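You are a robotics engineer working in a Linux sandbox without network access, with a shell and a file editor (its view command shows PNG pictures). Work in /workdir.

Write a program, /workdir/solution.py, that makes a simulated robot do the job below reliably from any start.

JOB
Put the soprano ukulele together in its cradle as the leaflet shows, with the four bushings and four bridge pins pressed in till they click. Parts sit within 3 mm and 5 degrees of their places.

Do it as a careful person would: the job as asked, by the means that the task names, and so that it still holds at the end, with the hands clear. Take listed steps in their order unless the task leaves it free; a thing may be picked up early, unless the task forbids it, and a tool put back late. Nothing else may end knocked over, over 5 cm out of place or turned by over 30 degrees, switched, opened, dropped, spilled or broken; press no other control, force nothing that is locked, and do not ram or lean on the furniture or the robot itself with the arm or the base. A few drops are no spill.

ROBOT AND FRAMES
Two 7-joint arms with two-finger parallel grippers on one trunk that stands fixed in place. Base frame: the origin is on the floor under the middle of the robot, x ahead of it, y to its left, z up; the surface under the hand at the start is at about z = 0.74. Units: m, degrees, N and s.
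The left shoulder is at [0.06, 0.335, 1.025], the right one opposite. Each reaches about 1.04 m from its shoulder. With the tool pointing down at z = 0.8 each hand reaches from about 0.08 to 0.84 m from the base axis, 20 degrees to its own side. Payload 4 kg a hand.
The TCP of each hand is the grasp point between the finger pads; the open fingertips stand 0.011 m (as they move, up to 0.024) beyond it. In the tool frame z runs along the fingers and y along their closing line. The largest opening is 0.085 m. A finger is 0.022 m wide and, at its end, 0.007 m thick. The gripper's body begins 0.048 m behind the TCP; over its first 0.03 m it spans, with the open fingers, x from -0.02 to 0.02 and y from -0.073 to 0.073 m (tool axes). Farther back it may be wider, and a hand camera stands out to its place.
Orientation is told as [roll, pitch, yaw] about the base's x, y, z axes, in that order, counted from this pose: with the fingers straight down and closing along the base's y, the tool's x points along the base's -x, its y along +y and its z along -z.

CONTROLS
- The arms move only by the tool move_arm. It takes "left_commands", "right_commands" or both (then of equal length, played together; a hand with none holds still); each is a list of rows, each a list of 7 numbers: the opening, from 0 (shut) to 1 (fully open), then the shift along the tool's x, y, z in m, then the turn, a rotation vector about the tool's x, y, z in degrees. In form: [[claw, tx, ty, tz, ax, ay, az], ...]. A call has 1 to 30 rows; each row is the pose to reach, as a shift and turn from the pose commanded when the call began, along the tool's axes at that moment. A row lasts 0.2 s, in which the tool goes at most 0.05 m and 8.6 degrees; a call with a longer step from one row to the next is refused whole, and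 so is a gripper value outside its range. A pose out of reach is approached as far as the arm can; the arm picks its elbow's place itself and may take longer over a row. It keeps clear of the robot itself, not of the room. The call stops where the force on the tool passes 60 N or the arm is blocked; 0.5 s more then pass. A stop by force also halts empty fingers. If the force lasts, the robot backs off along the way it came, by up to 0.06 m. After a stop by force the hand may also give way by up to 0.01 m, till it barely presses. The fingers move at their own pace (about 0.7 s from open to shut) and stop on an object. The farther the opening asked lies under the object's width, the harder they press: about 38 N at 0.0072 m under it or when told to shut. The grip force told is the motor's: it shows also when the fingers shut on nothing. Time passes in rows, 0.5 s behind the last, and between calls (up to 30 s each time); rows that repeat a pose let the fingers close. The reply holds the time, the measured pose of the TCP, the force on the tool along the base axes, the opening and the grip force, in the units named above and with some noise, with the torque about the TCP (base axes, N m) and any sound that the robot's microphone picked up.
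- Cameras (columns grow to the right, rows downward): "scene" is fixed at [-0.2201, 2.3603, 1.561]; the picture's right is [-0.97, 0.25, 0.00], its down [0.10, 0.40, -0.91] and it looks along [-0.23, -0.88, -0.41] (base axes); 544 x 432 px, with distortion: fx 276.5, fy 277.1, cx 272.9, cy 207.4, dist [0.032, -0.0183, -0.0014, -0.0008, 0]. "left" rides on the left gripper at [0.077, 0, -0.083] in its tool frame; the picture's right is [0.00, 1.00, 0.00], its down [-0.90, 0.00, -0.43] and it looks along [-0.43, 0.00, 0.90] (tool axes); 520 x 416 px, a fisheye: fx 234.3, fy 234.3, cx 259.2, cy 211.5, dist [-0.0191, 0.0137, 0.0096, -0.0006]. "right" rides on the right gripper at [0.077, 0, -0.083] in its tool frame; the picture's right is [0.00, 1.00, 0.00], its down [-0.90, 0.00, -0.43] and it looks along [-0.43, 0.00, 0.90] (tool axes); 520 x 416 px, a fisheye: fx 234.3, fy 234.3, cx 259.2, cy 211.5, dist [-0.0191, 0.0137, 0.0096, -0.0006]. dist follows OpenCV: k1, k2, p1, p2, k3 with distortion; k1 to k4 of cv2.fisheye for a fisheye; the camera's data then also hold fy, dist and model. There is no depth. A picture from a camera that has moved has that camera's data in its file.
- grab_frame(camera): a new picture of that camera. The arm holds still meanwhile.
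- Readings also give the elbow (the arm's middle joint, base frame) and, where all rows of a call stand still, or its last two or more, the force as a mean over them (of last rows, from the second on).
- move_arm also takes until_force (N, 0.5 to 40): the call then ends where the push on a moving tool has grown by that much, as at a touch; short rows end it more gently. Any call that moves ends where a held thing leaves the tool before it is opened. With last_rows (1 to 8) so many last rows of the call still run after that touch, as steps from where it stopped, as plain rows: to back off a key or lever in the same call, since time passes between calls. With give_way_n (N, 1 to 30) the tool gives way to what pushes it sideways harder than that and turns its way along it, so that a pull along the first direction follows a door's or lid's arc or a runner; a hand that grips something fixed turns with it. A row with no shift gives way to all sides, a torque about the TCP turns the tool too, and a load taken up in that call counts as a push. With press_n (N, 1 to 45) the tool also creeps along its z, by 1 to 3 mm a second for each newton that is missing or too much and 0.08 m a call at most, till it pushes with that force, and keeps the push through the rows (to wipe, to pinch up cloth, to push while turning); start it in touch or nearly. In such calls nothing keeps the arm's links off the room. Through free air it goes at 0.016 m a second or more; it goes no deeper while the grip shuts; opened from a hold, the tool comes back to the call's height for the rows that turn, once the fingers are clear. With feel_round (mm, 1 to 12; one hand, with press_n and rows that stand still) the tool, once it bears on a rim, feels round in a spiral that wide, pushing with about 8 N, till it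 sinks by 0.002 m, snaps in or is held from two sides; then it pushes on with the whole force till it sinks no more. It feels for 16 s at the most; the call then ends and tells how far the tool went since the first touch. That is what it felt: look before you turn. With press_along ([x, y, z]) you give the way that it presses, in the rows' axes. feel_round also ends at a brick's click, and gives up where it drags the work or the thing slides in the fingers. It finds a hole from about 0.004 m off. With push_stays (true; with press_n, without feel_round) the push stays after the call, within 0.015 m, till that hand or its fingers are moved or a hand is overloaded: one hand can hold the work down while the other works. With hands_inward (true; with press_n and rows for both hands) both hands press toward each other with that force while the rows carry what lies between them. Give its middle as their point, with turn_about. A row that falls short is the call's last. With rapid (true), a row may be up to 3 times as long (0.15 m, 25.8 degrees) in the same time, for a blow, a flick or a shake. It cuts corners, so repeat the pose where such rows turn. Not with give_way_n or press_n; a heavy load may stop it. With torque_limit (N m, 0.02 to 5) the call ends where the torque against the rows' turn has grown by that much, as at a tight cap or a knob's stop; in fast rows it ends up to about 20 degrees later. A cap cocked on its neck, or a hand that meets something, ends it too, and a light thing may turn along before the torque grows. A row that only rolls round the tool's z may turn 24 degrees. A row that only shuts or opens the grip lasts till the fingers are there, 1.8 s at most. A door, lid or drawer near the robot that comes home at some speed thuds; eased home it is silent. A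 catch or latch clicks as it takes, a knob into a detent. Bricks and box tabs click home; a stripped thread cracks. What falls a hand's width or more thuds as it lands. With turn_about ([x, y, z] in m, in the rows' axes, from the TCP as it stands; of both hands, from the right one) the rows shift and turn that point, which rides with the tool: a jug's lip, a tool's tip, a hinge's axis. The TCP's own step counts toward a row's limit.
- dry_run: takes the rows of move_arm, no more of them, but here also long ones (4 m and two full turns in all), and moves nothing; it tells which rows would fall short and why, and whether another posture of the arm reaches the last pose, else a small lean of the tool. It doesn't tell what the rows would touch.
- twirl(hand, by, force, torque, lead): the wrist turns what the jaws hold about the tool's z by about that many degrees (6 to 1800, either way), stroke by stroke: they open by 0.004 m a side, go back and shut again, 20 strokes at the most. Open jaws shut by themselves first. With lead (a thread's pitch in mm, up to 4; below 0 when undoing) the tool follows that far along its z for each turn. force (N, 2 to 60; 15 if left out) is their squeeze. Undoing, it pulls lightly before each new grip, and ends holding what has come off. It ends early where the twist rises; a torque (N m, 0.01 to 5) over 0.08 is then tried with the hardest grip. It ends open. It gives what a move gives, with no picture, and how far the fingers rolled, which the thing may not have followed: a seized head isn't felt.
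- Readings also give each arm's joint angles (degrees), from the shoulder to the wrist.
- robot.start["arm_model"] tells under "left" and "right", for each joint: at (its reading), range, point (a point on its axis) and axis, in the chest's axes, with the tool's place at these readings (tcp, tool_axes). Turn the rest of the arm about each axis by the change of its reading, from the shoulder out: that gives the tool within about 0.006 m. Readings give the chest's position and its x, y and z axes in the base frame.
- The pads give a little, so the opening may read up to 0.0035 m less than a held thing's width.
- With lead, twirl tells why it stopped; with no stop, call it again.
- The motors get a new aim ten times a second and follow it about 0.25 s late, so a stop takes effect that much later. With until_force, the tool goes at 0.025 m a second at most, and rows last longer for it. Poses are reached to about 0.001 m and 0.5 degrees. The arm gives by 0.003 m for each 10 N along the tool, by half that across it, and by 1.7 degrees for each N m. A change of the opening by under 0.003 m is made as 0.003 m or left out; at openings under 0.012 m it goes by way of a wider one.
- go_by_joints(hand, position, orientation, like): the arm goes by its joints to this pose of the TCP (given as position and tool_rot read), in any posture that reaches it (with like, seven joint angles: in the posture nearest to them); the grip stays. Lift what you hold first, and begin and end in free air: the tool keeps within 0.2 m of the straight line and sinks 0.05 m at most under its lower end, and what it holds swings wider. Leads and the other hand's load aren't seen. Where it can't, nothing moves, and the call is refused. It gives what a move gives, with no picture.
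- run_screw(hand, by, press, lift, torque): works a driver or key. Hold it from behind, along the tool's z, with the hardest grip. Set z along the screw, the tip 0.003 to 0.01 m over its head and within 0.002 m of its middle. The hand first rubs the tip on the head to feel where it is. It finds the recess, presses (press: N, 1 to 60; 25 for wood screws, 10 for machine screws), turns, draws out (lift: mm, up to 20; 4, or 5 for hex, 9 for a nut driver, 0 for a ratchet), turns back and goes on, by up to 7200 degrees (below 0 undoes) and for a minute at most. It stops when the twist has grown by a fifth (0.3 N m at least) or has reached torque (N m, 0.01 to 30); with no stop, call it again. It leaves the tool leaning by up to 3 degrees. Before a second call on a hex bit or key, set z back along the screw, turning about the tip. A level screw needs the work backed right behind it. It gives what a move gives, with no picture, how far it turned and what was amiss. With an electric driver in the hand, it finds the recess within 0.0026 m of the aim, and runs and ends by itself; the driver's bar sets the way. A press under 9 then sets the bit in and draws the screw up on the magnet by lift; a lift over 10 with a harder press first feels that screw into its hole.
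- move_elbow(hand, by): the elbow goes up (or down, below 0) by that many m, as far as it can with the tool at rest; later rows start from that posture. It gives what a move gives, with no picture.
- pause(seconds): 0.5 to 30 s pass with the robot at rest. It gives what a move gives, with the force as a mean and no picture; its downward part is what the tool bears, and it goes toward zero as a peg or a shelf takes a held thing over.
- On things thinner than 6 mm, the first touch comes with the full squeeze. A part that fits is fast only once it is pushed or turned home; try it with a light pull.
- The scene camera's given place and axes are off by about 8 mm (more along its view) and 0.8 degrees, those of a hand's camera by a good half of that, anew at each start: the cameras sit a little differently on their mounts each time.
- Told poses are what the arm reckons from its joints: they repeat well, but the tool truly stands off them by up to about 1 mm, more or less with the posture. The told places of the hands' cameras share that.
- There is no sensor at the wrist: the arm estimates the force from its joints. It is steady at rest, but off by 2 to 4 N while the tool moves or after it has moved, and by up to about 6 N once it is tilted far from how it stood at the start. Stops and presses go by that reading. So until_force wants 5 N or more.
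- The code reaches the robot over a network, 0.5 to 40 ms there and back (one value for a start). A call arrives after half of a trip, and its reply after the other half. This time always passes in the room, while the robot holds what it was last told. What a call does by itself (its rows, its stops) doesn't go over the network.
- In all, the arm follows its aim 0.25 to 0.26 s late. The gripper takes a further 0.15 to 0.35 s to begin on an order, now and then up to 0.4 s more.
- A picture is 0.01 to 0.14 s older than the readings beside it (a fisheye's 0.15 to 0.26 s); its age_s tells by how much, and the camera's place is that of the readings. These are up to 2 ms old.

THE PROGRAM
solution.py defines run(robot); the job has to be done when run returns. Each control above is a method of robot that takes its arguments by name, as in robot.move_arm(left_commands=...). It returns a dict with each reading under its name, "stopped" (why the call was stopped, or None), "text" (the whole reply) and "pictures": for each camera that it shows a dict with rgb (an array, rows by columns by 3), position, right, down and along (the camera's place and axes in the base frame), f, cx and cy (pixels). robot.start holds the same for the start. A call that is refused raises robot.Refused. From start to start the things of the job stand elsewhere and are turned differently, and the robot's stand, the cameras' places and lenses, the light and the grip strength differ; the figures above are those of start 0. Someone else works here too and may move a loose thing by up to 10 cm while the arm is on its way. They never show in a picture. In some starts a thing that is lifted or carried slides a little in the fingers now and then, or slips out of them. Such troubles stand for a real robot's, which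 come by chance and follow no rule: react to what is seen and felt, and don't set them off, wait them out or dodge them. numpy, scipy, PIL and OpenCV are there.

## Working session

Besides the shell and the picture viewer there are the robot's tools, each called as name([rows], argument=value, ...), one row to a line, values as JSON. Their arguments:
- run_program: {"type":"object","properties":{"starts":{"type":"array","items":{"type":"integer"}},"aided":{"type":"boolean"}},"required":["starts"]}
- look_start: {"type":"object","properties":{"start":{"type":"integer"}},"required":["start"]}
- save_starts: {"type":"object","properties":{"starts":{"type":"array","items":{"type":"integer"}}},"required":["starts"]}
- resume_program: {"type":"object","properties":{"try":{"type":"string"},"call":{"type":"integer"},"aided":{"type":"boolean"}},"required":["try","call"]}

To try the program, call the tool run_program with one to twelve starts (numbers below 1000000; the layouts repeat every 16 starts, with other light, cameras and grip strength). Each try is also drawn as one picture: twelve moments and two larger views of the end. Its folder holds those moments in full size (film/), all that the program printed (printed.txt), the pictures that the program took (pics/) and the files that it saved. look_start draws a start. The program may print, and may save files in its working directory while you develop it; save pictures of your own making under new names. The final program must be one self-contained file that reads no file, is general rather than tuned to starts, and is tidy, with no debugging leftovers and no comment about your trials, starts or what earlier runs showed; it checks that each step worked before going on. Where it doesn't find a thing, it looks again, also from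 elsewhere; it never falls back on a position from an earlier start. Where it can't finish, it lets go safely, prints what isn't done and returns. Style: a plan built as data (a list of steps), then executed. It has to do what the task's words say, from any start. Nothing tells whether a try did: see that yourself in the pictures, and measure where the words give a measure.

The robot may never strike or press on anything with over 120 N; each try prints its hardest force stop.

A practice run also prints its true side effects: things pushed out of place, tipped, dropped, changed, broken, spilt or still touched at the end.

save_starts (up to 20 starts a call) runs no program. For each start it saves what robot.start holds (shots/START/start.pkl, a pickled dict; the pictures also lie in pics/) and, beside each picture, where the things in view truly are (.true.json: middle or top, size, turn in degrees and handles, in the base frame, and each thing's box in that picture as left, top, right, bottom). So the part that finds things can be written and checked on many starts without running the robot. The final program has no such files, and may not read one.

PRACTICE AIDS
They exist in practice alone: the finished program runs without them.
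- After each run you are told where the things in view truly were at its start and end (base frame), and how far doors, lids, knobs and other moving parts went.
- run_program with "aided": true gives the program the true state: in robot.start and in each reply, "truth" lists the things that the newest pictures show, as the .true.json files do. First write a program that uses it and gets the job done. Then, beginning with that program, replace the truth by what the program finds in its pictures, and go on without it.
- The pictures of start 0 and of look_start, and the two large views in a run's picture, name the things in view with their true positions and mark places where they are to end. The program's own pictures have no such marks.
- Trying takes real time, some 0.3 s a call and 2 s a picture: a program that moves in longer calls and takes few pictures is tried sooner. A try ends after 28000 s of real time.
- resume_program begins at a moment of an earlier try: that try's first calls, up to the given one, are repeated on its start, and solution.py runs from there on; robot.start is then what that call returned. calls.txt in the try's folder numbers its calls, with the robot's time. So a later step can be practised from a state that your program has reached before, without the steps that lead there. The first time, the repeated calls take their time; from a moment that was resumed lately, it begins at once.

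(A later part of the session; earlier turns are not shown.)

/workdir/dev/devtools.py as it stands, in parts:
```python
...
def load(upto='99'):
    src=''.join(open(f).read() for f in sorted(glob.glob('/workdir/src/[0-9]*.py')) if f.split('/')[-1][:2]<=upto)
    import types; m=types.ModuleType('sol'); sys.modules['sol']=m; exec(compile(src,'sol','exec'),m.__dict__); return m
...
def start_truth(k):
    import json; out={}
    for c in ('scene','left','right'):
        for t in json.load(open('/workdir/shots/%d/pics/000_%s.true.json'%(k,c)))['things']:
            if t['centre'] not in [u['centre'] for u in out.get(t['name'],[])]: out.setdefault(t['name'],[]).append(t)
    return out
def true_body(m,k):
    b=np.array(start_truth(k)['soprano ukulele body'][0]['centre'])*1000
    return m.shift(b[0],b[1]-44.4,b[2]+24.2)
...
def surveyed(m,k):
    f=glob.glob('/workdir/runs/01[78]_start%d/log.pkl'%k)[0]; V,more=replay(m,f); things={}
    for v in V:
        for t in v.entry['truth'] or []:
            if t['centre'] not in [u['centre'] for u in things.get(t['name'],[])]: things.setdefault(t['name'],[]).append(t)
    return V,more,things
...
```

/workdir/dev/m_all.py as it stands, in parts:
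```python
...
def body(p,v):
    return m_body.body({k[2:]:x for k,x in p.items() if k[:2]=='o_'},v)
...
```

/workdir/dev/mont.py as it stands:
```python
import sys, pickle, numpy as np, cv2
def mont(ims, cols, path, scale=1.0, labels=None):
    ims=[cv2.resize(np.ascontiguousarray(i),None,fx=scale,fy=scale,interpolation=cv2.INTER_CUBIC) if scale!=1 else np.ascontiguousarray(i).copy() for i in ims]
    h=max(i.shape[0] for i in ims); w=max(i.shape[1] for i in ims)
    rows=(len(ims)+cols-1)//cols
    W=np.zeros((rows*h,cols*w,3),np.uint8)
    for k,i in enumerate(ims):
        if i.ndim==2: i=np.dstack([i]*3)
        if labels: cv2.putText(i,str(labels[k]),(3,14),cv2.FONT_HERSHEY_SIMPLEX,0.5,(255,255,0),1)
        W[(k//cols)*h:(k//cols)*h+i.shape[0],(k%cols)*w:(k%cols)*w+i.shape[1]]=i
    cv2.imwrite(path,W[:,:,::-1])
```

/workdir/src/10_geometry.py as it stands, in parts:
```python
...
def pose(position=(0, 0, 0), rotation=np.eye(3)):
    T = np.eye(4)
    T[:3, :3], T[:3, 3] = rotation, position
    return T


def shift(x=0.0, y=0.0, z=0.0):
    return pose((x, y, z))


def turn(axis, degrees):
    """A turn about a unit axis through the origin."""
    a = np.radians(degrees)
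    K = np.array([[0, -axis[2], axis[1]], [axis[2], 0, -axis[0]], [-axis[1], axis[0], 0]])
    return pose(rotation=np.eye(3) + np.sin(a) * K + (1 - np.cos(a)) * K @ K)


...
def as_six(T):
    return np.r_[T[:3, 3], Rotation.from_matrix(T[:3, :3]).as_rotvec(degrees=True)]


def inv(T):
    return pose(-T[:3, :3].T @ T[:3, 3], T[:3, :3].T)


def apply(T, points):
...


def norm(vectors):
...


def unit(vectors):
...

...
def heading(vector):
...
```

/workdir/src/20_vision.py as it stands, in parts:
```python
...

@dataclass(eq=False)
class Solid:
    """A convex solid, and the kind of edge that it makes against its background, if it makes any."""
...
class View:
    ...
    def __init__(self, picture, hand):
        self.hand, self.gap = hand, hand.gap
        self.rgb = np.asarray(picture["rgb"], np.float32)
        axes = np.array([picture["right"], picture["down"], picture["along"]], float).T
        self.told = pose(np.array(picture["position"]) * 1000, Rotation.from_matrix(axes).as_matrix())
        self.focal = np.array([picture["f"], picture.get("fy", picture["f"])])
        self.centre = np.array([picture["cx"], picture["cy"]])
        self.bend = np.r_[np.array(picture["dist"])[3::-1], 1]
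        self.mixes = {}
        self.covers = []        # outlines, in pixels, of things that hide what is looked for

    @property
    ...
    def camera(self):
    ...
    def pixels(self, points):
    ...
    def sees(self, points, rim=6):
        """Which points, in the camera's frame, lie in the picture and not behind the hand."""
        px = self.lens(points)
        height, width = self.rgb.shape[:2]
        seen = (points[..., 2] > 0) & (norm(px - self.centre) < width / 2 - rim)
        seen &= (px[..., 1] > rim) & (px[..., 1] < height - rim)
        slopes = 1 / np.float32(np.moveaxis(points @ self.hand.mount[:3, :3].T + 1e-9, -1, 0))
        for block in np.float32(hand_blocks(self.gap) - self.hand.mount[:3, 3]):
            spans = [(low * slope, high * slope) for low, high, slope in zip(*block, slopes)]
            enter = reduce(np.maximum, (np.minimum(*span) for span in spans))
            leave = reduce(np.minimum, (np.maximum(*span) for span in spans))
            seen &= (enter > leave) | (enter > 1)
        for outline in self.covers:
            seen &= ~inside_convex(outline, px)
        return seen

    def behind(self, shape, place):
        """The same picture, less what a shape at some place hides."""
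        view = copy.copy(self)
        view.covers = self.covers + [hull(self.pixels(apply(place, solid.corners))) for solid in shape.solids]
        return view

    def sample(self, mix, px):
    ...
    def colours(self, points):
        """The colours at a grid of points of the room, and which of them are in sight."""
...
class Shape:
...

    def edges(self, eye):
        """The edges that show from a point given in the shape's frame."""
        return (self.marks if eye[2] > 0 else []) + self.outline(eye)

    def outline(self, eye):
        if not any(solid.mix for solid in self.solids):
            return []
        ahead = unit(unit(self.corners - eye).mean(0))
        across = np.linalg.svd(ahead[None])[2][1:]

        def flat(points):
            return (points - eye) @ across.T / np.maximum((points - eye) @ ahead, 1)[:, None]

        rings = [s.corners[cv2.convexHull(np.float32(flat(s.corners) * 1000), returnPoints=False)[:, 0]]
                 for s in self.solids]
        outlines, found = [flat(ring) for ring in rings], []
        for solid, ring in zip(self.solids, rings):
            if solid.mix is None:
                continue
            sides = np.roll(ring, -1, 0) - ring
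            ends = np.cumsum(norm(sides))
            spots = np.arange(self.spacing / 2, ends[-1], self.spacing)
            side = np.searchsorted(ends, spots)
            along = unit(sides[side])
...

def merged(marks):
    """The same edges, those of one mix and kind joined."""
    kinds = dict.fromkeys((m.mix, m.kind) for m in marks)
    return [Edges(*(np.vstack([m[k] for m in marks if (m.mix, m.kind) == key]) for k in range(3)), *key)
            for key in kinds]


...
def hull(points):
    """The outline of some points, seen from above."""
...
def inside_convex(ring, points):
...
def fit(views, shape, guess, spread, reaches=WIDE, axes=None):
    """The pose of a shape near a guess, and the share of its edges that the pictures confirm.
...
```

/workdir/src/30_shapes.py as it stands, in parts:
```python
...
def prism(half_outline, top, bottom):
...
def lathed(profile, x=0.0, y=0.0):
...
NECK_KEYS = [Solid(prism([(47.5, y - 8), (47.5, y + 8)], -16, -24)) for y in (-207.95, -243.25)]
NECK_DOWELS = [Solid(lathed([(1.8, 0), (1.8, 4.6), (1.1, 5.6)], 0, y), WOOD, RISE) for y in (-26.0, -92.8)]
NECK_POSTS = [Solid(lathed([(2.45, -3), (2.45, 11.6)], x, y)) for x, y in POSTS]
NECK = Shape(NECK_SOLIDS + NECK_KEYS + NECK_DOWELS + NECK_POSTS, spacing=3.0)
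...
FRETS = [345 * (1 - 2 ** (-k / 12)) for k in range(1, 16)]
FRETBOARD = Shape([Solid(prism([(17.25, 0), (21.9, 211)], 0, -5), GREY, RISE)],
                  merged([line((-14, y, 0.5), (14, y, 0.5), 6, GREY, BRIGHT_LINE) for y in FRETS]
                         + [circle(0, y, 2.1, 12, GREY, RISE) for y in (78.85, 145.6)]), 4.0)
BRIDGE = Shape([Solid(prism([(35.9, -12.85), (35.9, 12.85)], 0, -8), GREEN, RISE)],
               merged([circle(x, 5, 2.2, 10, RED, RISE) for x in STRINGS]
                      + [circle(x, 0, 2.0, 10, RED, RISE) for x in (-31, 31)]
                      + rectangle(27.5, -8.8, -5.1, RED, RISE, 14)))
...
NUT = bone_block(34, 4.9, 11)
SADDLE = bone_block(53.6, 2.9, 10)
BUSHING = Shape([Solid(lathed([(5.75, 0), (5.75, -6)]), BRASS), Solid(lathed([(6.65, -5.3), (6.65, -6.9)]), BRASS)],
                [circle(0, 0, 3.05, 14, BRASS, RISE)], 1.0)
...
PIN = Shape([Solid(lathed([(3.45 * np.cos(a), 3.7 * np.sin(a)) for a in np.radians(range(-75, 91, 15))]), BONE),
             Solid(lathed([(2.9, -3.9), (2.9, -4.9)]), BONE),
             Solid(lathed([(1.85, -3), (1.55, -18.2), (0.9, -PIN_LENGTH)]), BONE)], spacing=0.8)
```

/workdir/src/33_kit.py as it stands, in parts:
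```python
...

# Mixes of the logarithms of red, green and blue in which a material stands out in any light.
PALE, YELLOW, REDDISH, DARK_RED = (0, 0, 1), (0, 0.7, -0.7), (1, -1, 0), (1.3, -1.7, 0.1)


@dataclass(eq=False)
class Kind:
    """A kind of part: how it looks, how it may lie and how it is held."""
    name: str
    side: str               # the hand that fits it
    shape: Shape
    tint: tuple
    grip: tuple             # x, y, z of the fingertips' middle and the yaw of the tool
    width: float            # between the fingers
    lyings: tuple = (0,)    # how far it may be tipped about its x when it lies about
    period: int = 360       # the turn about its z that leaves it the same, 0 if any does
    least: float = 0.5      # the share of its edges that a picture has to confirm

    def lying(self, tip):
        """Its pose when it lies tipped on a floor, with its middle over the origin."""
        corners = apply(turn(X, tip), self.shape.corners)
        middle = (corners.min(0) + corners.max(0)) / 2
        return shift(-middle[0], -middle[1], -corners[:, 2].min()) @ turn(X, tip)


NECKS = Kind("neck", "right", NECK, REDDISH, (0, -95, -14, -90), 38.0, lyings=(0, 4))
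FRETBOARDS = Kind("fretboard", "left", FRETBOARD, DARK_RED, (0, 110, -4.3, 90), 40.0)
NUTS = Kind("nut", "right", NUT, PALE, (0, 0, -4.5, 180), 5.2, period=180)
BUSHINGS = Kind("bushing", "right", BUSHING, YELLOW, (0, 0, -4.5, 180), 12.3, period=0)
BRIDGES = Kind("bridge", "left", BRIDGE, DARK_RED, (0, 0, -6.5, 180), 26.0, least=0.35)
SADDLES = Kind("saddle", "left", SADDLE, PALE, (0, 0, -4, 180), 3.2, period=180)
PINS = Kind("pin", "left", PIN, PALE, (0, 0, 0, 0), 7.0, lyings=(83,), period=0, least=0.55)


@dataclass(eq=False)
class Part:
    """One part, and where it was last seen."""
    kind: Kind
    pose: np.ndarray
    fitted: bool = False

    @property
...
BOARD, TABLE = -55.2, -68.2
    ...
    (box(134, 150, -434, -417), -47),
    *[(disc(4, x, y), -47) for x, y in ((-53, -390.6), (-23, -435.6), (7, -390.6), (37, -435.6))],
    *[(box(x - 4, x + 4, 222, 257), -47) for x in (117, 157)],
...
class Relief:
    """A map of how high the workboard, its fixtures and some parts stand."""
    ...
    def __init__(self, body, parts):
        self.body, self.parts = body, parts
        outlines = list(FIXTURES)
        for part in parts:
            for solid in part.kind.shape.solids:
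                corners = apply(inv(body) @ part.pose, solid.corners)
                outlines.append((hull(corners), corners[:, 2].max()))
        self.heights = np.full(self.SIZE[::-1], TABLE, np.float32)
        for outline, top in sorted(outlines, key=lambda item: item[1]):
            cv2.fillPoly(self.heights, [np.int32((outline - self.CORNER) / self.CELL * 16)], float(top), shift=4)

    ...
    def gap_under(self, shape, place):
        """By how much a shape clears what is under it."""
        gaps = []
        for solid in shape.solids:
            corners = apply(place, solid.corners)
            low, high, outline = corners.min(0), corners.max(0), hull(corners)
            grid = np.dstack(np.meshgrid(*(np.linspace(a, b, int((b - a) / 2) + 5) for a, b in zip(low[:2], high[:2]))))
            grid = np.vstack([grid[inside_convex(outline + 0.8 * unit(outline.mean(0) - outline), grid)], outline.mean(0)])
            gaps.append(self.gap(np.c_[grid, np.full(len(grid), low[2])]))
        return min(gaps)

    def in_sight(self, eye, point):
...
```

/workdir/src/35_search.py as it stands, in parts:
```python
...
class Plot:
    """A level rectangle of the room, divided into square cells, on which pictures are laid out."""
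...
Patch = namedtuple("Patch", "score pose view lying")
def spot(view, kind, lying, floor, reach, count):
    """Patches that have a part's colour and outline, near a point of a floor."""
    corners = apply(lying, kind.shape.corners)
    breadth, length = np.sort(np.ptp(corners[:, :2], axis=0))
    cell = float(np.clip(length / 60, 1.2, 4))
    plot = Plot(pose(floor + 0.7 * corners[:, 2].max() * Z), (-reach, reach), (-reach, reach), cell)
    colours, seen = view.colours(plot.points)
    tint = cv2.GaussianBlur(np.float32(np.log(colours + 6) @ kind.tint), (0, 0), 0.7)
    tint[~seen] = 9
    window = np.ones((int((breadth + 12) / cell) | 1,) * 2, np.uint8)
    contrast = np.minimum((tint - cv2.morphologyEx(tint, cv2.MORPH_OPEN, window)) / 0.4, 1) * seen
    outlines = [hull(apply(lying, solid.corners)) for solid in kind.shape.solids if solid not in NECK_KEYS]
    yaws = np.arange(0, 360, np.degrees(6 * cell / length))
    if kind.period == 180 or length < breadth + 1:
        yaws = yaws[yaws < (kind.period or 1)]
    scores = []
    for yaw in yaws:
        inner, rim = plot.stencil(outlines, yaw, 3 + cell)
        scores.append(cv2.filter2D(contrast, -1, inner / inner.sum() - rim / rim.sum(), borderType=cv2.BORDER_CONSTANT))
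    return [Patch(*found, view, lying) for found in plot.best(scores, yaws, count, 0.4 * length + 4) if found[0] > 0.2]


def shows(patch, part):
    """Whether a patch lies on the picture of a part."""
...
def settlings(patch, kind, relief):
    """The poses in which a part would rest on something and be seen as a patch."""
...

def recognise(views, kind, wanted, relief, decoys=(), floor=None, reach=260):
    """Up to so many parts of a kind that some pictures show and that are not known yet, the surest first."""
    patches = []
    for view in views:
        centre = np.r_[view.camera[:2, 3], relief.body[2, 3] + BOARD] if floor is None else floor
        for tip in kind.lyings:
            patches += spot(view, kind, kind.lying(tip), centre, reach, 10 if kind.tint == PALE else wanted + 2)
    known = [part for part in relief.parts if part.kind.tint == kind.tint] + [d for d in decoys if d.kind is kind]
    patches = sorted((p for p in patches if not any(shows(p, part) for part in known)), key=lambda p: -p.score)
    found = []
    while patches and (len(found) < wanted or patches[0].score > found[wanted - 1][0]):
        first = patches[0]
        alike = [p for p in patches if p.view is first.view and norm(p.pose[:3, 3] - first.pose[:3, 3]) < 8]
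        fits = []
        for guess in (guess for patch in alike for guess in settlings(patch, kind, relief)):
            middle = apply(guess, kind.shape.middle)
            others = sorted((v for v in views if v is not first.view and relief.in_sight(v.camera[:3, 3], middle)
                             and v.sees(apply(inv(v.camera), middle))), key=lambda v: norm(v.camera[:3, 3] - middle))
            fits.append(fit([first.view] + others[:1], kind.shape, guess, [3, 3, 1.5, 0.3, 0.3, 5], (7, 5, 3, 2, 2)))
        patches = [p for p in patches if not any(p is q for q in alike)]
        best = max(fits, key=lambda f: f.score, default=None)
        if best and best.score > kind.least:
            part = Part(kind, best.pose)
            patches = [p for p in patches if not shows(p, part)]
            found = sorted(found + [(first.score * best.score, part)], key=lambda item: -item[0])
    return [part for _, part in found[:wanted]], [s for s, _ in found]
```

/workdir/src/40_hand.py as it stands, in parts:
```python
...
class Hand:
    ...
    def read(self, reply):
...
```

View /workdir/v/a.png

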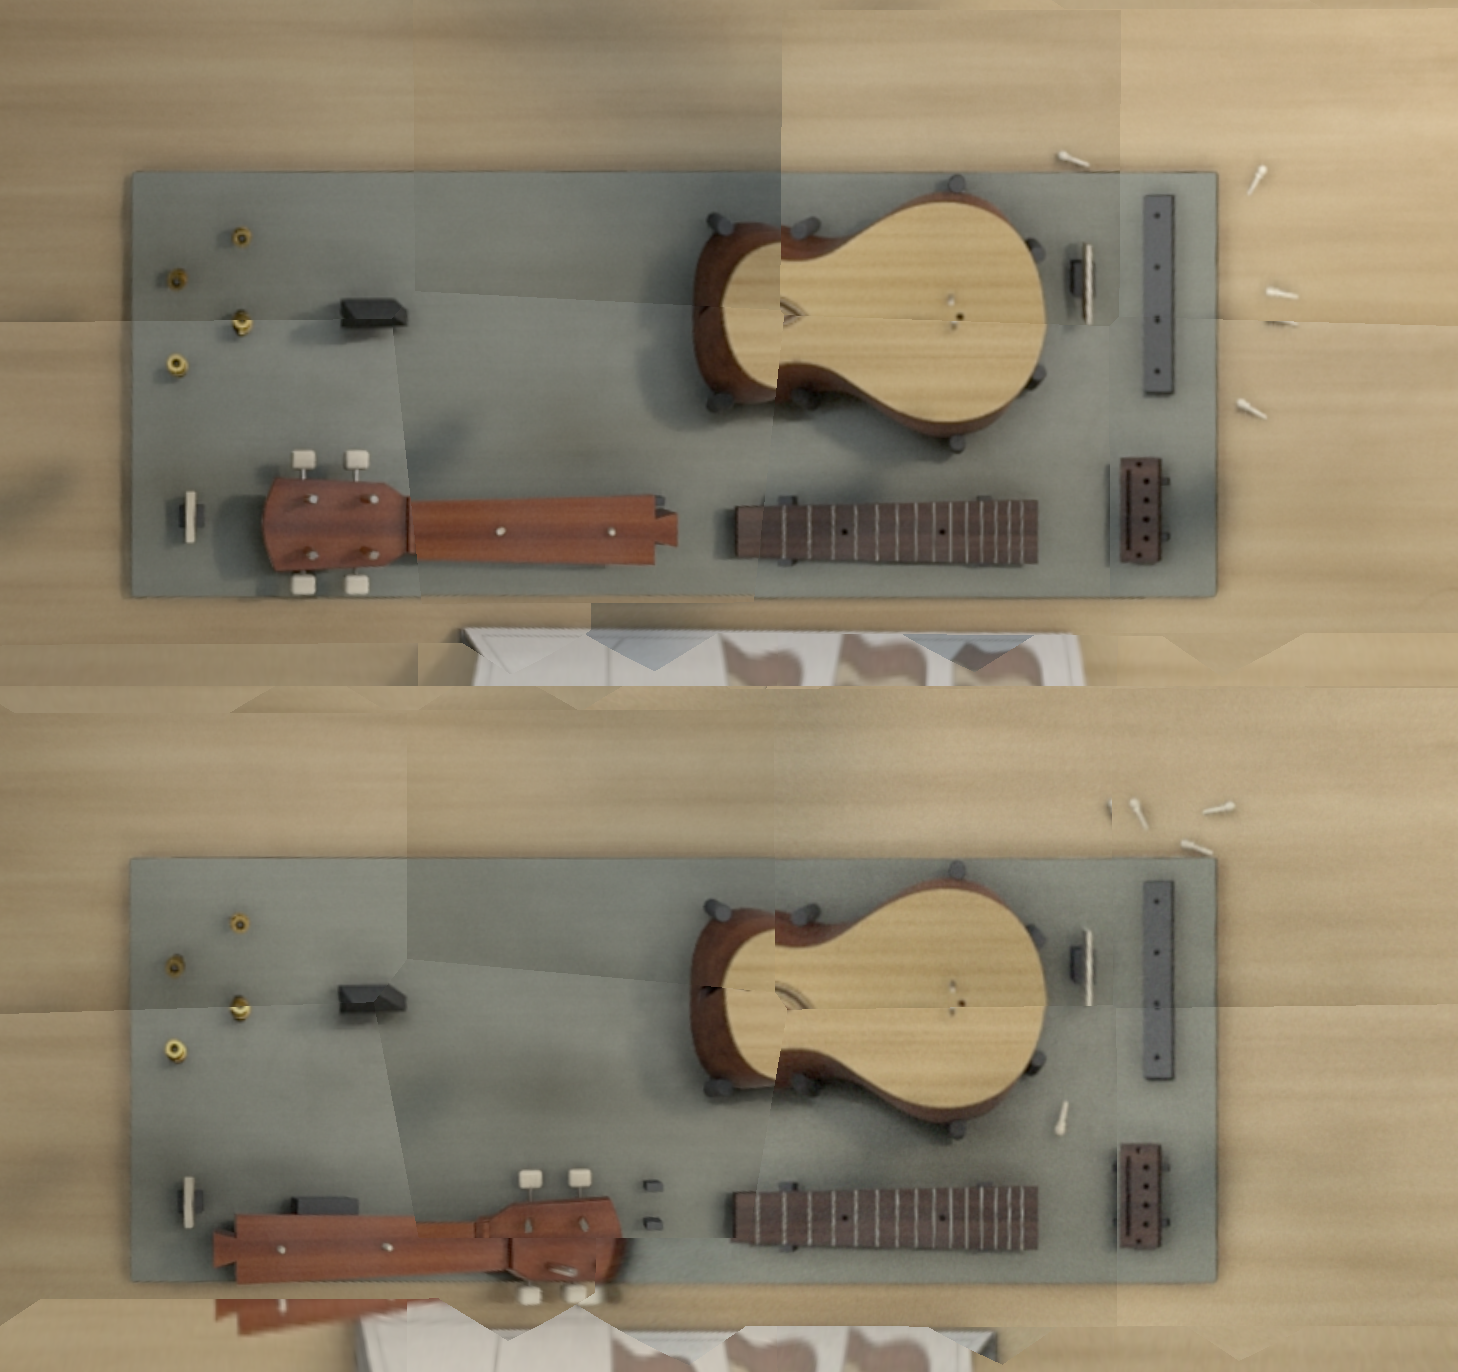

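```bash
cd /workdir; cat > dev/t_dbg.py <<'E'
import sys; sys.path.insert(0,'dev')
from devtools import *
m=load(); k=int(sys.argv[1]); kind=getattr(m,sys.argv[2]); rest=eval(sys.argv[3])
V,more,things=surveyed(m,k); B=more['body']; S=[v for v in V if v.entry.get('survey')]
rel=m.Relief(B,[]); T=B@m.shift(*rest)
print('gap at rest',rel.gap_under(kind.shape,T))
for i,v in enumerate(S):
    f=m.fit([v],kind.shape,T,[2,2,1,.3,.3,1])
    print(i,'fit at rest %.2f'%f.score,m.as_six(m.inv(T)@f.pose))
    for tip in kind.lyings:
      for p in m.spot(v,kind,kind.lying(tip),np.r_[v.camera[:2,3],B[2,3]+m.BOARD],260,3):
        st=m.settlings(p,kind,rel)
        print('    %.2f'%p.score,tip,(m.inv(B)@p.pose)[:3,3],'%.0f'%m.heading(p.pose[:,0]),[(m.inv(B)@s)[:3,3] for s in st[::2]])
E
OMP_NUM_THREADS=1 python3 dev/t_dbg.py 14 FRETBOARDS "(152,-45.7,-40)"; OMP_NUM_THREADS=1 python3 dev/t_dbg.py 14 NECKS "(144.8,-108.1,-15.1)"
```

```text
gap at rest 0.0
0 fit at rest 0.74 [-0.74 -0.73  0.77 -0.08 -0.07  0.08]
    0.50 0 [ 152.59 -305.89  -51.7 ] 0 [array([ 146.37, -394.38,  -23.03])]
    0.50 0 [152.6    0.06 -51.7 ] 0 [array([ 150.27, -111.69,  -40.03])]
    0.49 0 [ 149.08 -186.33  -51.7 ] -5 [array([ 138.56, -290.31,  -42.03])]
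1 fit at rest 0.38 [-0.04 -1.32 -0.63  0.08 -0.01  0.03]
    0.53 0 [ 150.64 -247.15  -51.7 ] 0 [array([ 147.51, -369.38,  -23.03])]
    0.33 0 [ 147.13 -159.23  -51.7 ] -177 [array([140.15, -61.86, -42.03])]
    0.31 0 [ 136.57 -335.06  -51.7 ] -10 [array([ 115.77, -445.82,  -23.03])]
2 fit at rest 0.50 [-0.6   0.12  0.05  0.15 -0.1  -0.17]
    0.22 0 [ 125.91 -379.26  -51.7 ] 0 []
3 fit at rest 0.78 [-0.43 -0.71  0.13  0.15  0.    0.06]
    0.43 0 [-48.29  18.03 -51.7 ] 11 [array([ -42.42, -121.03,    4.97])]
    0.33 0 [-76.42 112.98 -51.7 ] -154 [array([-131.86,  150.57,    4.97])]
    0.32 0 [ 11.49 -55.83 -51.7 ] 86 [array([ 88.19, -82.33,   4.97])]
4 fit at rest 0.73 [ 0.12 -0.45  0.44  0.02 -0.    0.1 ]
    0.52 0 [155.13  38.97 -51.7 ] 0 [array([153.8 , -63.76, -40.03])]
    0.50 0 [151.61 -55.98 -51.7 ] 178 [array([154.82,  56.16, -40.03])]
    0.42 0 [ 63.7   35.45 -51.7 ] 166 [array([102.42, 153.75,   4.97])]
5 fit at rest 0.71 [-0.17  0.11  0.78  0.01 -0.01 -0.01]
    0.38 0 [157.29 172.91 -51.7 ] 178 [array([160.2 , 284.76, -40.03])]
    0.37 0 [-32.62 137.75 -51.7 ] -79 [array([-101.35,  160.94,    4.97])]
    0.36 0 [153.76  67.41 -51.7 ] 0 [array([152.43, -27.26, -40.03])]
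6 fit at rest 0.83 [-0.79 -0.54 -0.83  0.18 -0.02  0.32]
    0.42 0 [-66.35 573.38 -51.7 ] 92 []
    0.38 0 [-17.14 144.35 -51.7 ] -96 []
    0.32 0 [-161.3   569.87  -51.7 ] -91 []
7 fit at rest 0.79 [-0.63 -0.71 -0.3   0.07  0.01  0.02]
    0.27 0 [-60.53  36.48 -51.7 ] -171 [array([-89.21, 158.19,   4.97])]
    0.27 0 [132.89  82.19 -51.7 ] -177 [array([106.26, 190.12, -30.03]), array([116.41, 188.82, -40.03]), array([ 70.74, 194.65,   4.97])]
    0.24 0 [ 23.86 -90.13 -51.7 ] -5 [array([ -16.12, -148.96,    4.97])]
gap at rest -11.100000000000023
0 fit at rest 0.98 [-0.73 -0.43  1.73  0.13 -0.12  0.09]
    0.59 0 [ 148.1  -239.39  -19.78] -2 []
    0.40 0 [ 148.1  -119.39  -19.78] -2 [array([151.48,   7.6 ,  -8.03])]
    0.28 0 [ 156.09 -355.39  -19.78] -176 [array([ 161.94, -475.7 ,   -8.03])]
    0.55 4 [ 148.1  -223.39  -23.48] -3 [array([147.95, -87.33,  13.44])]
    0.38 4 [148.1  -39.39 -23.48] 0 [array([148.11,  87.89, -13.76])]
    0.32 4 [ 156.09 -339.39  -23.48] -177 []
1 fit at rest 0.99 [-0.22 -0.06  0.45 -0.18 -0.08 -0.02]
    0.60 0 [ 146.28 -238.6   -19.78] -2 []
    0.28 0 [ 154.27 -354.6   -19.78] -176 [array([ 161.19, -484.35,   -8.03])]
    0.57 4 [ 146.28 -238.6   -23.48] -3 [array([ 149.6 , -131.46,   13.44])]
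    0.27 4 [ 154.27 -354.6   -23.48] -177 []
2 fit at rest 0.82 [ 0.03 -0.22  1.22  0.26  0.08 -0.25]
    0.34 0 [ 126.55 -240.59  -19.78] 0 []
    0.28 0 [ 122.54 -412.59  -19.78] 179 []
    0.33 4 [ 126.55 -244.59  -23.48] 0 [array([  96.63, -136.78,   13.44])]
    0.27 4 [ 126.54 -400.59  -23.48] 0 []
3 fit at rest 0.83 [ 1.03 -0.3  -0.64 -0.15  0.2  -0.33]
    0.37 0 [ 124.65 -136.46  -19.78] -176 [array([ 132.82, -264.53,  -16.23])]
    0.25 0 [ 128.65 -264.46  -19.78] 0 []
    0.25 0 [-63.34  35.54 -19.78] 14 [array([-108.91,  114.26,   38.97])]
    0.33 4 [ 124.65 -120.46  -23.48] 0 [array([115.62,   6.05,  -5.56]), array([63.64,  1.72, 41.44])]
    0.29 4 [ 128.65 -236.46  -23.48] 0 [array([ 98.1 , -97.18,  13.44])]
    0.25 4 [-63.34  43.54 -23.48] 14 [array([-108.38,  119.99,   41.44])]
4 fit at rest 0.90 [ 0.33  0.52  1.54  0.15 -0.05  0.01]
    0.40 0 [147.25 -18.45 -19.78] 0 [array([147.25, 109.86, -16.23]), array([146.1 , 115.83,  -6.03])]
    0.24 0 [147.25 105.55 -19.78] -176 [array([154.23, -22.52,  -6.03])]
    0.39 4 [147.25 -18.45 -23.48] 0 [array([146.34, 113.52,  -5.56])]
    0.23 4 [147.25 105.55 -23.48] -177 [array([153.67, -21.49,  -3.56])]
5 fit at rest 0.00 [0. 0. 0. 0. 0. 0.]
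    0.32 0 [ 73.88 159.42 -19.78] 87 []
    0.29 0 [-50.12 159.42 -19.78] 92 []
    0.28 0 [ 33.9  559.42 -19.78] -89 []
    0.30 4 [ 73.88 155.42 -23.48] 87 []
    0.29 4 [-50.12 155.42 -23.48] 92 []
    0.26 4 [-46.1  563.42 -23.48] 87 []
6 fit at rest 0.92 [-0.25  0.05 -0.65 -0.09  0.05  0.21]
    0.31 0 [ 27.68 198.01 -19.78] -60 []
    0.26 0 [-96.32 138.02 -19.78] 106 []
    0.26 0 [-28.3  578.02 -19.78] -85 []
    0.31 4 [ 27.68 194.01 -23.48] -61 [array([102.77, 292.14,  41.44])]
    0.27 4 [-28.3  578.02 -23.48] -85 []
    0.27 4 [-96.32 134.02 -23.48] 106 []
7 fit at rest 0.90 [ 2.28  0.49  0.07  0.22  0.12 -0.52]
    0.25 0 [122.49 105.6  -19.78] 179 [array([108.42, -22.31,  -6.03]), array([ 58.06, -20.6 ,  38.97])]
    0.23 0 [122.48 -18.4  -19.78] 179 []
    0.25 4 [126.49 109.6  -23.48] -3 [array([ 71.1 , 237.74,  41.44])]
    0.24 4 [126.48 -10.4  -23.48] -177 [array([  72.32, -105.55,   41.44])]
```

```bash
cd /workdir; cat > dev/t.py <<'E'
import sys; sys.path.insert(0,'dev')
from devtools import *
m=load()
for k in range(16):
    T=start_truth(k); B=true_body(m,k)[:3,3]
    if k==0: print({n:[(t['size'],) for t in v[:1]] for n,v in T.items()})
    skip=('soprano','ukulele neck','fretboard','bone','tuner','bridge')
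    print(k,[(n[:14],(np.array(t['centre'])*1000-B).round().astype(int).tolist(),round(t['yaw'])) for n,v in T.items() if not n.startswith(skip) for t in v])
E
python3 dev/t.py
```

```text
{'ukulele neck': [([0.285, 0.095, 0.052],)], 'fretboard': [([0.211, 0.044, 0.005],)], 'bone nut': [([0.005, 0.034, 0.011],)], 'bridge': [([0.026, 0.072, 0.008],)], 'bone saddle': [([0.003, 0.054, 0.01],)], 'tuner bushing': [([0.012, 0.012, 0.007],)], 'soprano ukulele body': [([0.234, 0.169, 0.063],)], 'ukulele workboard': [([0.76, 0.3, 0.054],)]}
0 [('ukulele workbo', [52, -91, -41], -90)]
1 [('ukulele workbo', [52, -91, -41], -90)]
2 []
3 []
4 [('ukulele workbo', [52, -91, -41], -90)]
5 [('ukulele workbo', [52, -91, -41], -90)]
6 [('ukulele workbo', [52, -91, -41], -90)]
7 [('ukulele workbo', [52, -91, -41], -90)]
8 [('ukulele workbo', [52, -91, -41], -90)]
9 [('ukulele workbo', [52, -91, -41], -90)]
10 [('ukulele workbo', [52, -91, -41], -90)]
11 [('ukulele workbo', [52, -91, -41], -90)]
12 [('ukulele workbo', [52, -91, -41], -90)]
13 [('ukulele workbo', [52, -91, -41], -90)]
14 [('ukulele workbo', [52, -91, -41], -90)]
15 [('ukulele workbo', [52, -91, -41], -90)]
```

View /workdir/start0/pics/000_scene.png

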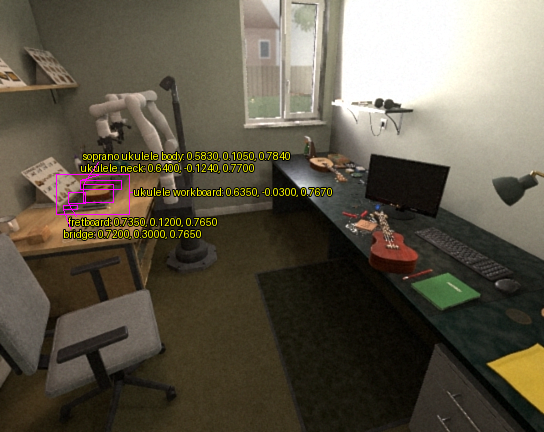

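```bash
cd /workdir; cat > dev/t.py <<'E'
import sys; sys.path.insert(0,'dev')
from devtools import *
m=load(); ims=[]
for k in (14,0):
    V,more,things=surveyed(m,k); B=more['body']; S=[v for v in V if v.entry.get('survey')]
    for i in (3,7,2):
        v=S[i]; im=v.rgb.astype(np.uint8).copy()
        ims.append(im)
mont(ims,3,'v/a.png')
# plane sweep for the leaflet
for k in (14,0,5,8):
    V,more,things=surveyed(m,k); B=more['body']; S=[v for v in V if v.entry.get('survey')]; W=[V[0],S[3],S[2],S[6],S[7],S[0],S[4]]
    best=[]
    for x0 in range(225,300,4):
        for tilt in range(10,60,3):
            P=m.Plot(B@m.shift(x0,0,-68)@m.turn(m.Y,tilt-90),(10,120),(-200,100),2.5)
            C=[v.colours(P.points) for v in (S[3],S[7],S[0],S[4])]; sc=[]
            for a,b in ((0,1),(0,2),(1,3)):
                s=C[a][1]&C[b][1]
                if s.sum()>300: sc.append(np.corrcoef(C[a][0][s].sum(1),C[b][0][s].sum(1))[0,1])
            best.append((np.mean(sc),x0,tilt,len(sc)))
    print(k,sorted(best)[-3:])
E
python3 dev/t.py
```

```text
14 [(np.float64(0.9792287173666545), 229, 28, 1), (np.float64(0.9885333065197505), 229, 25, 1), (np.float64(0.9905160383815452), 225, 31, 1)]
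0 [(np.float64(0.869353245197575), 233, 19, 3), (np.float64(0.874286253198422), 233, 25, 3), (np.float64(0.884533894583342), 233, 22, 3)]
5 [(np.float64(0.977094732504242), 241, 28, 1), (np.float64(0.97842945458997), 241, 31, 1), (np.float64(0.9792846561695032), 245, 25, 1)]
8 [(np.float64(nan), 297, 52, 0), (np.float64(nan), 297, 55, 0), (np.float64(nan), 297, 58, 0)]
numpy/_core/fromnumeric.py:3860: RuntimeWarning: Mean of empty slice.
  return _methods._mean(a, axis=axis, dtype=dtype,
numpy/_core/_methods.py:144: RuntimeWarning: invalid value encountered in scalar divide
  ret = ret.dtype.type(ret / rcount)
```

View /workdir/v/a.png

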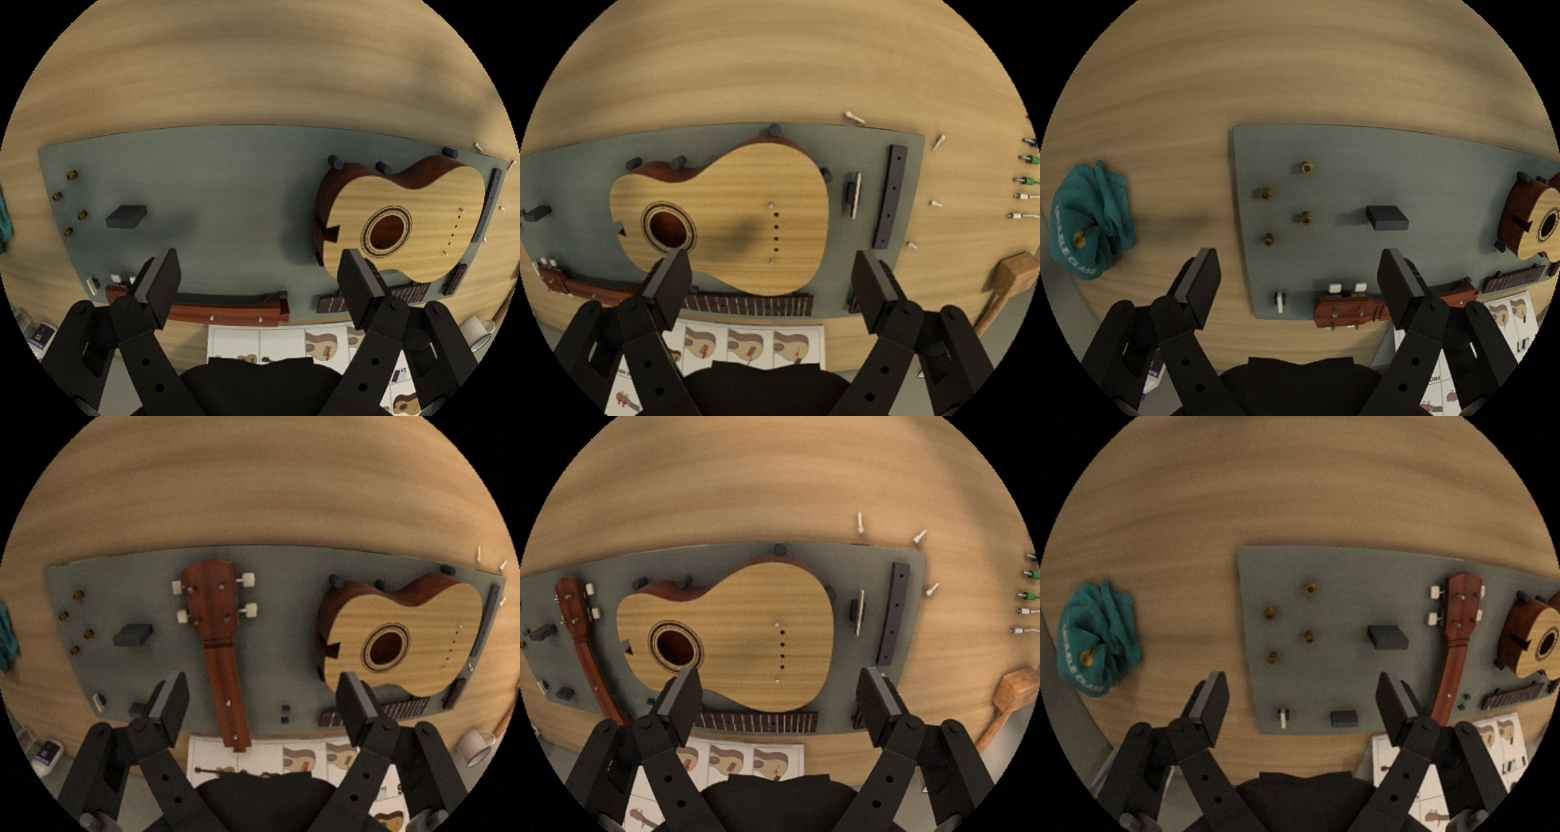

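```bash
cd /workdir; python3 - <<'E'
import re
def sub(path, old, new):
    s=open(path).read(); assert s.count(old)==1, (path, old, s.count(old)); open(path,'w').write(s.replace(old,new))
v='src/20_vision.py'
sub(v,'''        self.covers = []        # outlines, in pixels, of things that hide what is looked for
''','''        self.hidden = np.zeros(self.rgb.shape[:2], np.uint8)
''')
sub(v,'''        for outline in self.covers:
            seen &= ~inside_convex(outline, px)
        return seen

    def behind(self, shape, place):
        """The same picture, less what a shape at some place hides."""
        view = copy.copy(self)
        view.covers = self.covers + [hull(self.pixels(apply(place, solid.corners))) for solid in shape.solids]
        return view
''','''        cells = np.clip(np.rint(px), 0, (width - 1, height - 1)).astype(int)
        return seen & (self.hidden[cells[..., 1], cells[..., 0]] == 0)

    def behind(self, solids):
        """The same picture, less what some convex solids hide; each is given by its corners."""
        view = copy.copy(self)
        view.hidden = self.hidden.copy()
        for corners in solids:
            ring = silhouette(corners, perspective(corners, self.camera[:3, 3]))
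            border = np.linspace(ring, np.roll(ring, -1, 0), 8, axis=1).reshape(-1, 3)
            outline = [np.int32(self.pixels(border) * 16)]
            cv2.fillPoly(view.hidden, outline, 1, shift=4)
            cv2.polylines(view.hidden, outline, True, 1, 2, shift=4)
        return view
''')
sub(v,'''        ahead = unit(unit(self.corners - eye).mean(0))
        across = np.linalg.svd(ahead[None])[2][1:]

        def flat(points):
            return (points - eye) @ across.T / np.maximum((points - eye) @ ahead, 1)[:, None]

        rings = [s.corners[cv2.convexHull(np.float32(flat(s.corners) * 1000), returnPoints=False)[:, 0]]
                 for s in self.solids]
''','''        flat = perspective(self.corners, eye)
        rings = [silhouette(solid.corners, flat) for solid in self.solids]
''')
sub(v,'''def merged(marks):''','''def perspective(corners, eye):
    """A function that flattens points as an eye sees them when it looks toward some corners."""
    ahead = unit(unit(corners - eye).mean(0))
    across = np.linalg.svd(ahead[None])[2][1:]
    return lambda points: (points - eye) @ across.T / np.maximum((points - eye) @ ahead, 1)[:, None]


def silhouette(corners, flat):
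    return corners[cv2.convexHull(np.float32(flat(corners) * 1000), returnPoints=False)[:, 0]]


def merged(marks):''')
sub(v,'''    def edges(self, eye):''','''    def solids_at(self, place):
        return [apply(place, solid.corners) for solid in self.solids]

    def edges(self, eye):''')

k='src/33_kit.py'
s=open(k).read()
a=s.index('# Mixes of the logarithms'); b=s.index('@dataclass(eq=False)\nclass Part')
s=s[:a]+'''# Mixes of the logarithms of red, green and blue in which a material stands out in any light.
PALE, YELLOW, REDDISH = (0, 0, 1), (0, 0.7, -0.7), (2.2, -2.8, 0.15)


@dataclass(eq=False)
class Kind:
    """A kind of part: how it looks, how it may lie and how it is held."""
    name: str
    side: str               # the hand that fits it
    count: int
    shape: Shape
    tint: tuple
    grip: tuple             # x, y, z of the fingertips' middle and the yaw of the tool
    width: float            # between the fingers
    holders: tuple = ()     # where the workboard's holders take it, in the body's frame
    lyings: tuple = (0,)    # how far it may be tipped about its x when it lies about
    period: int = 360       # the turn about its z that leaves it the same, 0 if any does
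    least: float = 0.5      # the share of its edges that pictures have to confirm
    glints: tuple = ()      # pale details that could be taken for small parts

    def lying(self, tip):
        """Its pose when it lies tipped on a floor, with its middle over the origin."""
        corners = apply(turn(X, tip), self.shape.corners)
        middle = (corners.min(0) + corners.max(0)) / 2
        return shift(-middle[0], -middle[1], -corners[:, 2].min()) @ turn(X, tip)


NECKS = Kind("neck", "right", 1, NECK, REDDISH, (0, -95, -14, -90), 38.0, [(144.8, -108.1, -15.1)], lyings=(0, 4),
             least=0.6, glints=[solid.corners for solid in NECK_KEYS + NECK_DOWELS + NECK_POSTS])
FRETBOARDS = Kind("fretboard", "left", 1, FRETBOARD, REDDISH, (0, 110, -4.3, 90), 40.0, [(152, -45.7, -40)],
                  least=0.6, glints=[prism([(21, y - 1), (21, y + 1)], 1, 0) for y in FRETS])
NUTS = Kind("nut", "right", 1, NUT, PALE, (0, 0, -4.5, 180), 5.2, [(142, -425.6, -36.3)], period=180)
BUSHINGS = Kind("bushing", "right", 4, BUSHING, YELLOW, (0, 0, -4.5, 180), 12.3,
                [(-53, -390.6, -40.1), (-23, -435.6, -40.1), (7, -390.6, -40.1), (37, -435.6, -40.1)], period=0)
BRIDGES = Kind("bridge", "left", 1, BRIDGE, REDDISH, (0, 0, -6.5, 180), 26.0, [(137, 239.4, -39.1)], least=0.35)
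SADDLES = Kind("saddle", "left", 1, SADDLE, PALE, (0, 0, -4, 180), 3.2, [(-23, 199.4, -37.3)], period=180)
PINS = Kind("pin", "left", 4, PIN, PALE, (0, 0, 0, 0), 7.0, lyings=(83,), period=0, least=0.55)
KINDS = [NECKS, FRETBOARDS, BRIDGES, NUTS, SADDLES, BUSHINGS, PINS]


'''+s[b:]
s=s.replace('''            for solid in part.kind.shape.solids:
                corners = apply(inv(body) @ part.pose, solid.corners)
                outlines.append((hull(corners), corners[:, 2].max()))
''','''            outlines += [(hull(corners), corners[:, 2].max())
                         for corners in part.kind.shape.solids_at(inv(body) @ part.pose)]
''').replace('''        for solid in shape.solids:
            corners = apply(place, solid.corners)
''','''        for corners in shape.solids_at(place):
''').replace("for x, y in ((-53, -390.6), (-23, -435.6), (7, -390.6), (37, -435.6))]","for x, y, _ in BUSHINGS.holders]")
open(k,'w').write(s)

f='src/35_search.py'
s=open(f).read()
a=s.index('def recognise(')
s=s[:a]+'''def witnesses(views, point, relief):
    """The pictures that have a point in sight, the nearest first."""
    able = [v for v in views if v.sees(apply(inv(v.camera), point)) and relief.in_sight(v.camera[:3, 3], point)]
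    return sorted(able, key=lambda view: norm(view.camera[:3, 3] - point))


def confirm(views, kind, guess):
    return fit(views, kind.shape, guess, [3, 3, 1.5, 0.3, 0.3, 5], (7, 5, 3, 2, 2))


def in_holders(views, kind, relief):
    """The parts of a kind, not known yet, that some pictures show in the workboard's holders."""
    found = []
    for holder in kind.holders:
        guess = relief.body @ shift(*holder)
        able = witnesses(views, apply(guess, kind.shape.middle * (1, 1, 0)), relief)
        if able and all(norm(part.pose[:3, 3] - guess[:3, 3]) > 8 for part in relief.parts):
            seen = confirm(able[:2], kind, guess)
            if seen.score > kind.least:
                found.append(Part(kind, seen.pose))
                found[-1].score = seen.score
    return found


def lookalikes(kind, relief, decoys):
    """Solids round all that is known and could be taken for a part of a kind."""
    solids = [apply(relief.body, lathed([(34, 0)]))]
    for part in relief.parts + [decoy for decoy in decoys if decoy.kind is kind]:
        if part.kind.tint == kind.tint:
            solids += part.kind.shape.solids_at(part.pose)
        elif kind.tint != REDDISH:
            solids += [apply(part.pose, corners) for corners in part.kind.glints]
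    return solids


def lying_about(views, kind, wanted, relief, decoys=(), floor=None, reach=260):
    """Up to so many parts of a kind that some pictures show and that are not known yet, the surest first."""
    patches = []
    for view in views:
        centre = np.r_[view.camera[:2, 3], relief.body[2, 3] + BOARD] if floor is None else floor
        masked = view.behind(lookalikes(kind, relief, decoys))
        for tip in kind.lyings:
            patches += [Patch(score, place, view, kind.lying(tip))
                        for score, place in spot(masked, kind, kind.lying(tip), centre, reach, wanted + 5)]
    patches.sort(key=lambda patch: -patch.score)
    found = []
    while patches and (len(found) < wanted or patches[0].score > found[wanted - 1][0]):
        first = patches[0]
        alike = [p for p in patches if p.view is first.view and norm(p.pose[:3, 3] - first.pose[:3, 3]) < 8]
        others = [view for view in views if view is not first.view]
        fits = [confirm([first.view] + witnesses(others, apply(guess, kind.shape.middle), relief)[:1], kind, guess)
                for patch in alike for guess in settlings(patch, kind, relief)]
        patches = [p for p in patches if not any(p is q for q in alike)]
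        best = max(fits, key=lambda f: f.score, default=None)
        if best and best.score > kind.least:
            part = Part(kind, best.pose)
            part.score = first.score * best.score
            patches = [p for p in patches if not shows(p, part)]
            found = sorted(found + [(first.score * best.score, part)], key=lambda item: -item[0])
    return [part for _, part in found[:wanted]]
'''
s=s.replace('''    return [Patch(*found, view, lying) for found in plot.best(scores, yaws, count, 0.4 * length + 4) if found[0] > 0.2]''','''    return [found for found in plot.best(scores, yaws, count, 0.4 * length + 4) if found[0] > 0.2]''')
s=s.replace('''    """Patches that have a part's colour and outline, near a point of a floor."""''','''    """Scores and poses of patches that have a part's colour and outline, near a point of a floor."""''')
open(f,'w').write(s)
E
cat > dev/t_search.py <<'E'
import sys,time; sys.path.insert(0,'dev')
from devtools import *
m=load(); names={'neck':'ukulele neck','fretboard':'fretboard','nut':'bone nut','bushing':'tuner bushing','bridge':'bridge','saddle':'bone saddle','pin':'bridge pin'}
nohold=sys.argv[2].split(',') if len(sys.argv)>2 else []
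for k in map(int,sys.argv[1].split(',')):
    V,more,things=surveyed(m,k); B=more['body']; S=[v for v in V if v.entry.get('survey')]; parts=[]; out=[]; t=time.time()
    for kind in m.KINDS:
        if kind.name not in nohold: parts+=m.in_holders(S,kind,m.Relief(B,list(parts)))
    for kind in m.KINDS:
        n=kind.count-sum(p.kind is kind for p in parts)
        if n>0 and (not nohold or kind.name in nohold or kind.name=='neck'): parts+=m.lying_about(S,kind,n,m.Relief(B,list(parts)))
        F=[p for p in parts if p.kind is kind]; o=[]
        if nohold and kind.name not in nohold: continue
        for p in F:
            c=p.middle; d=min(m.norm(np.array(u['centre'])*1000-c) for u in things[names[kind.name]])
            o.append('%.2f'%p.score+('' if d<3 else '(%.0f)'%d if d<20 else '(!'+','.join('%.0f'%x for x in (c-B[:3,3]))+')'))
        out.append(kind.name[:3]+' '+' '.join(o)+('' if len(F)==kind.count else ' MISSING'))
    print(k,'%.0fs'%(time.time()-t),' | '.join(out),flush=True)
E
export OMP_NUM_THREADS=1; (python3 dev/t_search.py 0,1,2,3,4,5,6,7 > /tmp/a & python3 dev/t_search.py 8,9,10,11,12,13,14,15 > /tmp/b; wait); cat /tmp/a /tmp/b
```

```text
0 12s nec 0.34 | fre  MISSING | bri 0.97 | nut 0.82 | sad 0.97 | bus 0.75 0.79 0.74 0.80 | pin 0.62 0.61 0.57 0.51
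1 3s nec 0.96 | fre 0.69 | bri 0.95 | nut 0.89 | sad 1.00 | bus 0.76 0.63 0.63 0.65 | pin 0.65 0.64 0.53 0.48
2 5s nec 0.39 | fre 0.72 | bri 0.96 | nut 0.81 | sad 1.00 | bus 0.80 0.79 0.75 0.75 | pin 0.70 0.70 0.52 0.51
3 3s nec 0.97 | fre 0.67 | bri 0.95 | nut 0.97 | sad 1.00 | bus 0.80 0.82 0.76 0.68 | pin 0.69 0.54(4) 0.50 0.50
4 4s nec 0.98 | fre 0.73 | bri 0.95 | nut 0.89 | sad 0.98 | bus 0.84 0.75 0.81 0.79 | pin 0.53 0.48 0.48 MISSING
5 10s nec  MISSING | fre 0.78 | bri 0.94 | nut 0.86 | sad 1.00 | bus 0.80 0.70 0.75 0.69 | pin 0.65 0.47 0.47 MISSING
6 3s nec 0.95 | fre 0.72 | bri 0.92 | nut 0.91 | sad 1.00 | bus 0.67 0.69 0.61 0.73 | pin 0.57 0.55 0.55 0.47(3)
7 6s nec 0.45 | fre 0.67 | bri 0.89 | nut 0.94 | sad 0.78 | bus 0.75 0.74 0.74 0.66 | pin 0.63 0.57 0.54 0.47
8 4s nec 0.96 | fre 0.69 | bri 0.95 | nut 0.82 | sad 1.00 | bus 0.74 0.67 0.68 0.71 | pin 0.56 0.54 0.49 0.28(!11,-61,-1)
9 2s nec 0.98 | fre 0.71 | bri 0.99 | nut 0.91 | sad 1.00 | bus 0.79 0.77 0.79 0.80 | pin 0.66 0.65 0.63 0.59(4)
10 8s nec 0.36 | fre 0.68 | bri 0.91 | nut 0.79 | sad 1.00 | bus 0.75 0.75 0.73 0.73 | pin 0.61 0.54 0.53 0.42
11 4s nec 0.79 | fre 0.61 | bri 0.95 | nut 1.00 | sad 0.97 | bus 0.77 0.80 0.77 0.82 | pin 0.53 0.51 0.50 0.38
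12 2s nec 0.96 | fre 0.66 | bri 0.97 | nut 0.79 | sad 1.00 | bus 0.80 0.69 0.62 0.72 | pin 0.63 0.60 0.59 0.55
13 3s nec 0.95 | fre 0.62 | bri 0.93 | nut 0.81 | sad 0.99 | bus 0.69 0.69 0.74 0.66 | pin 0.63 0.55 0.55 0.50
14 3s nec 0.98 | fre 0.74 | bri 0.92 | nut 0.93 | sad 0.99 | bus 0.75 0.73 0.69 0.70 | pin 0.62 0.55 0.53 0.51
15 4s nec 0.95 | fre 0.71 | bri 0.95 | nut 0.89 | sad 1.00 | bus 0.76 0.75 0.72 0.70 | pin 0.68 0.63 0.53 0.48
```

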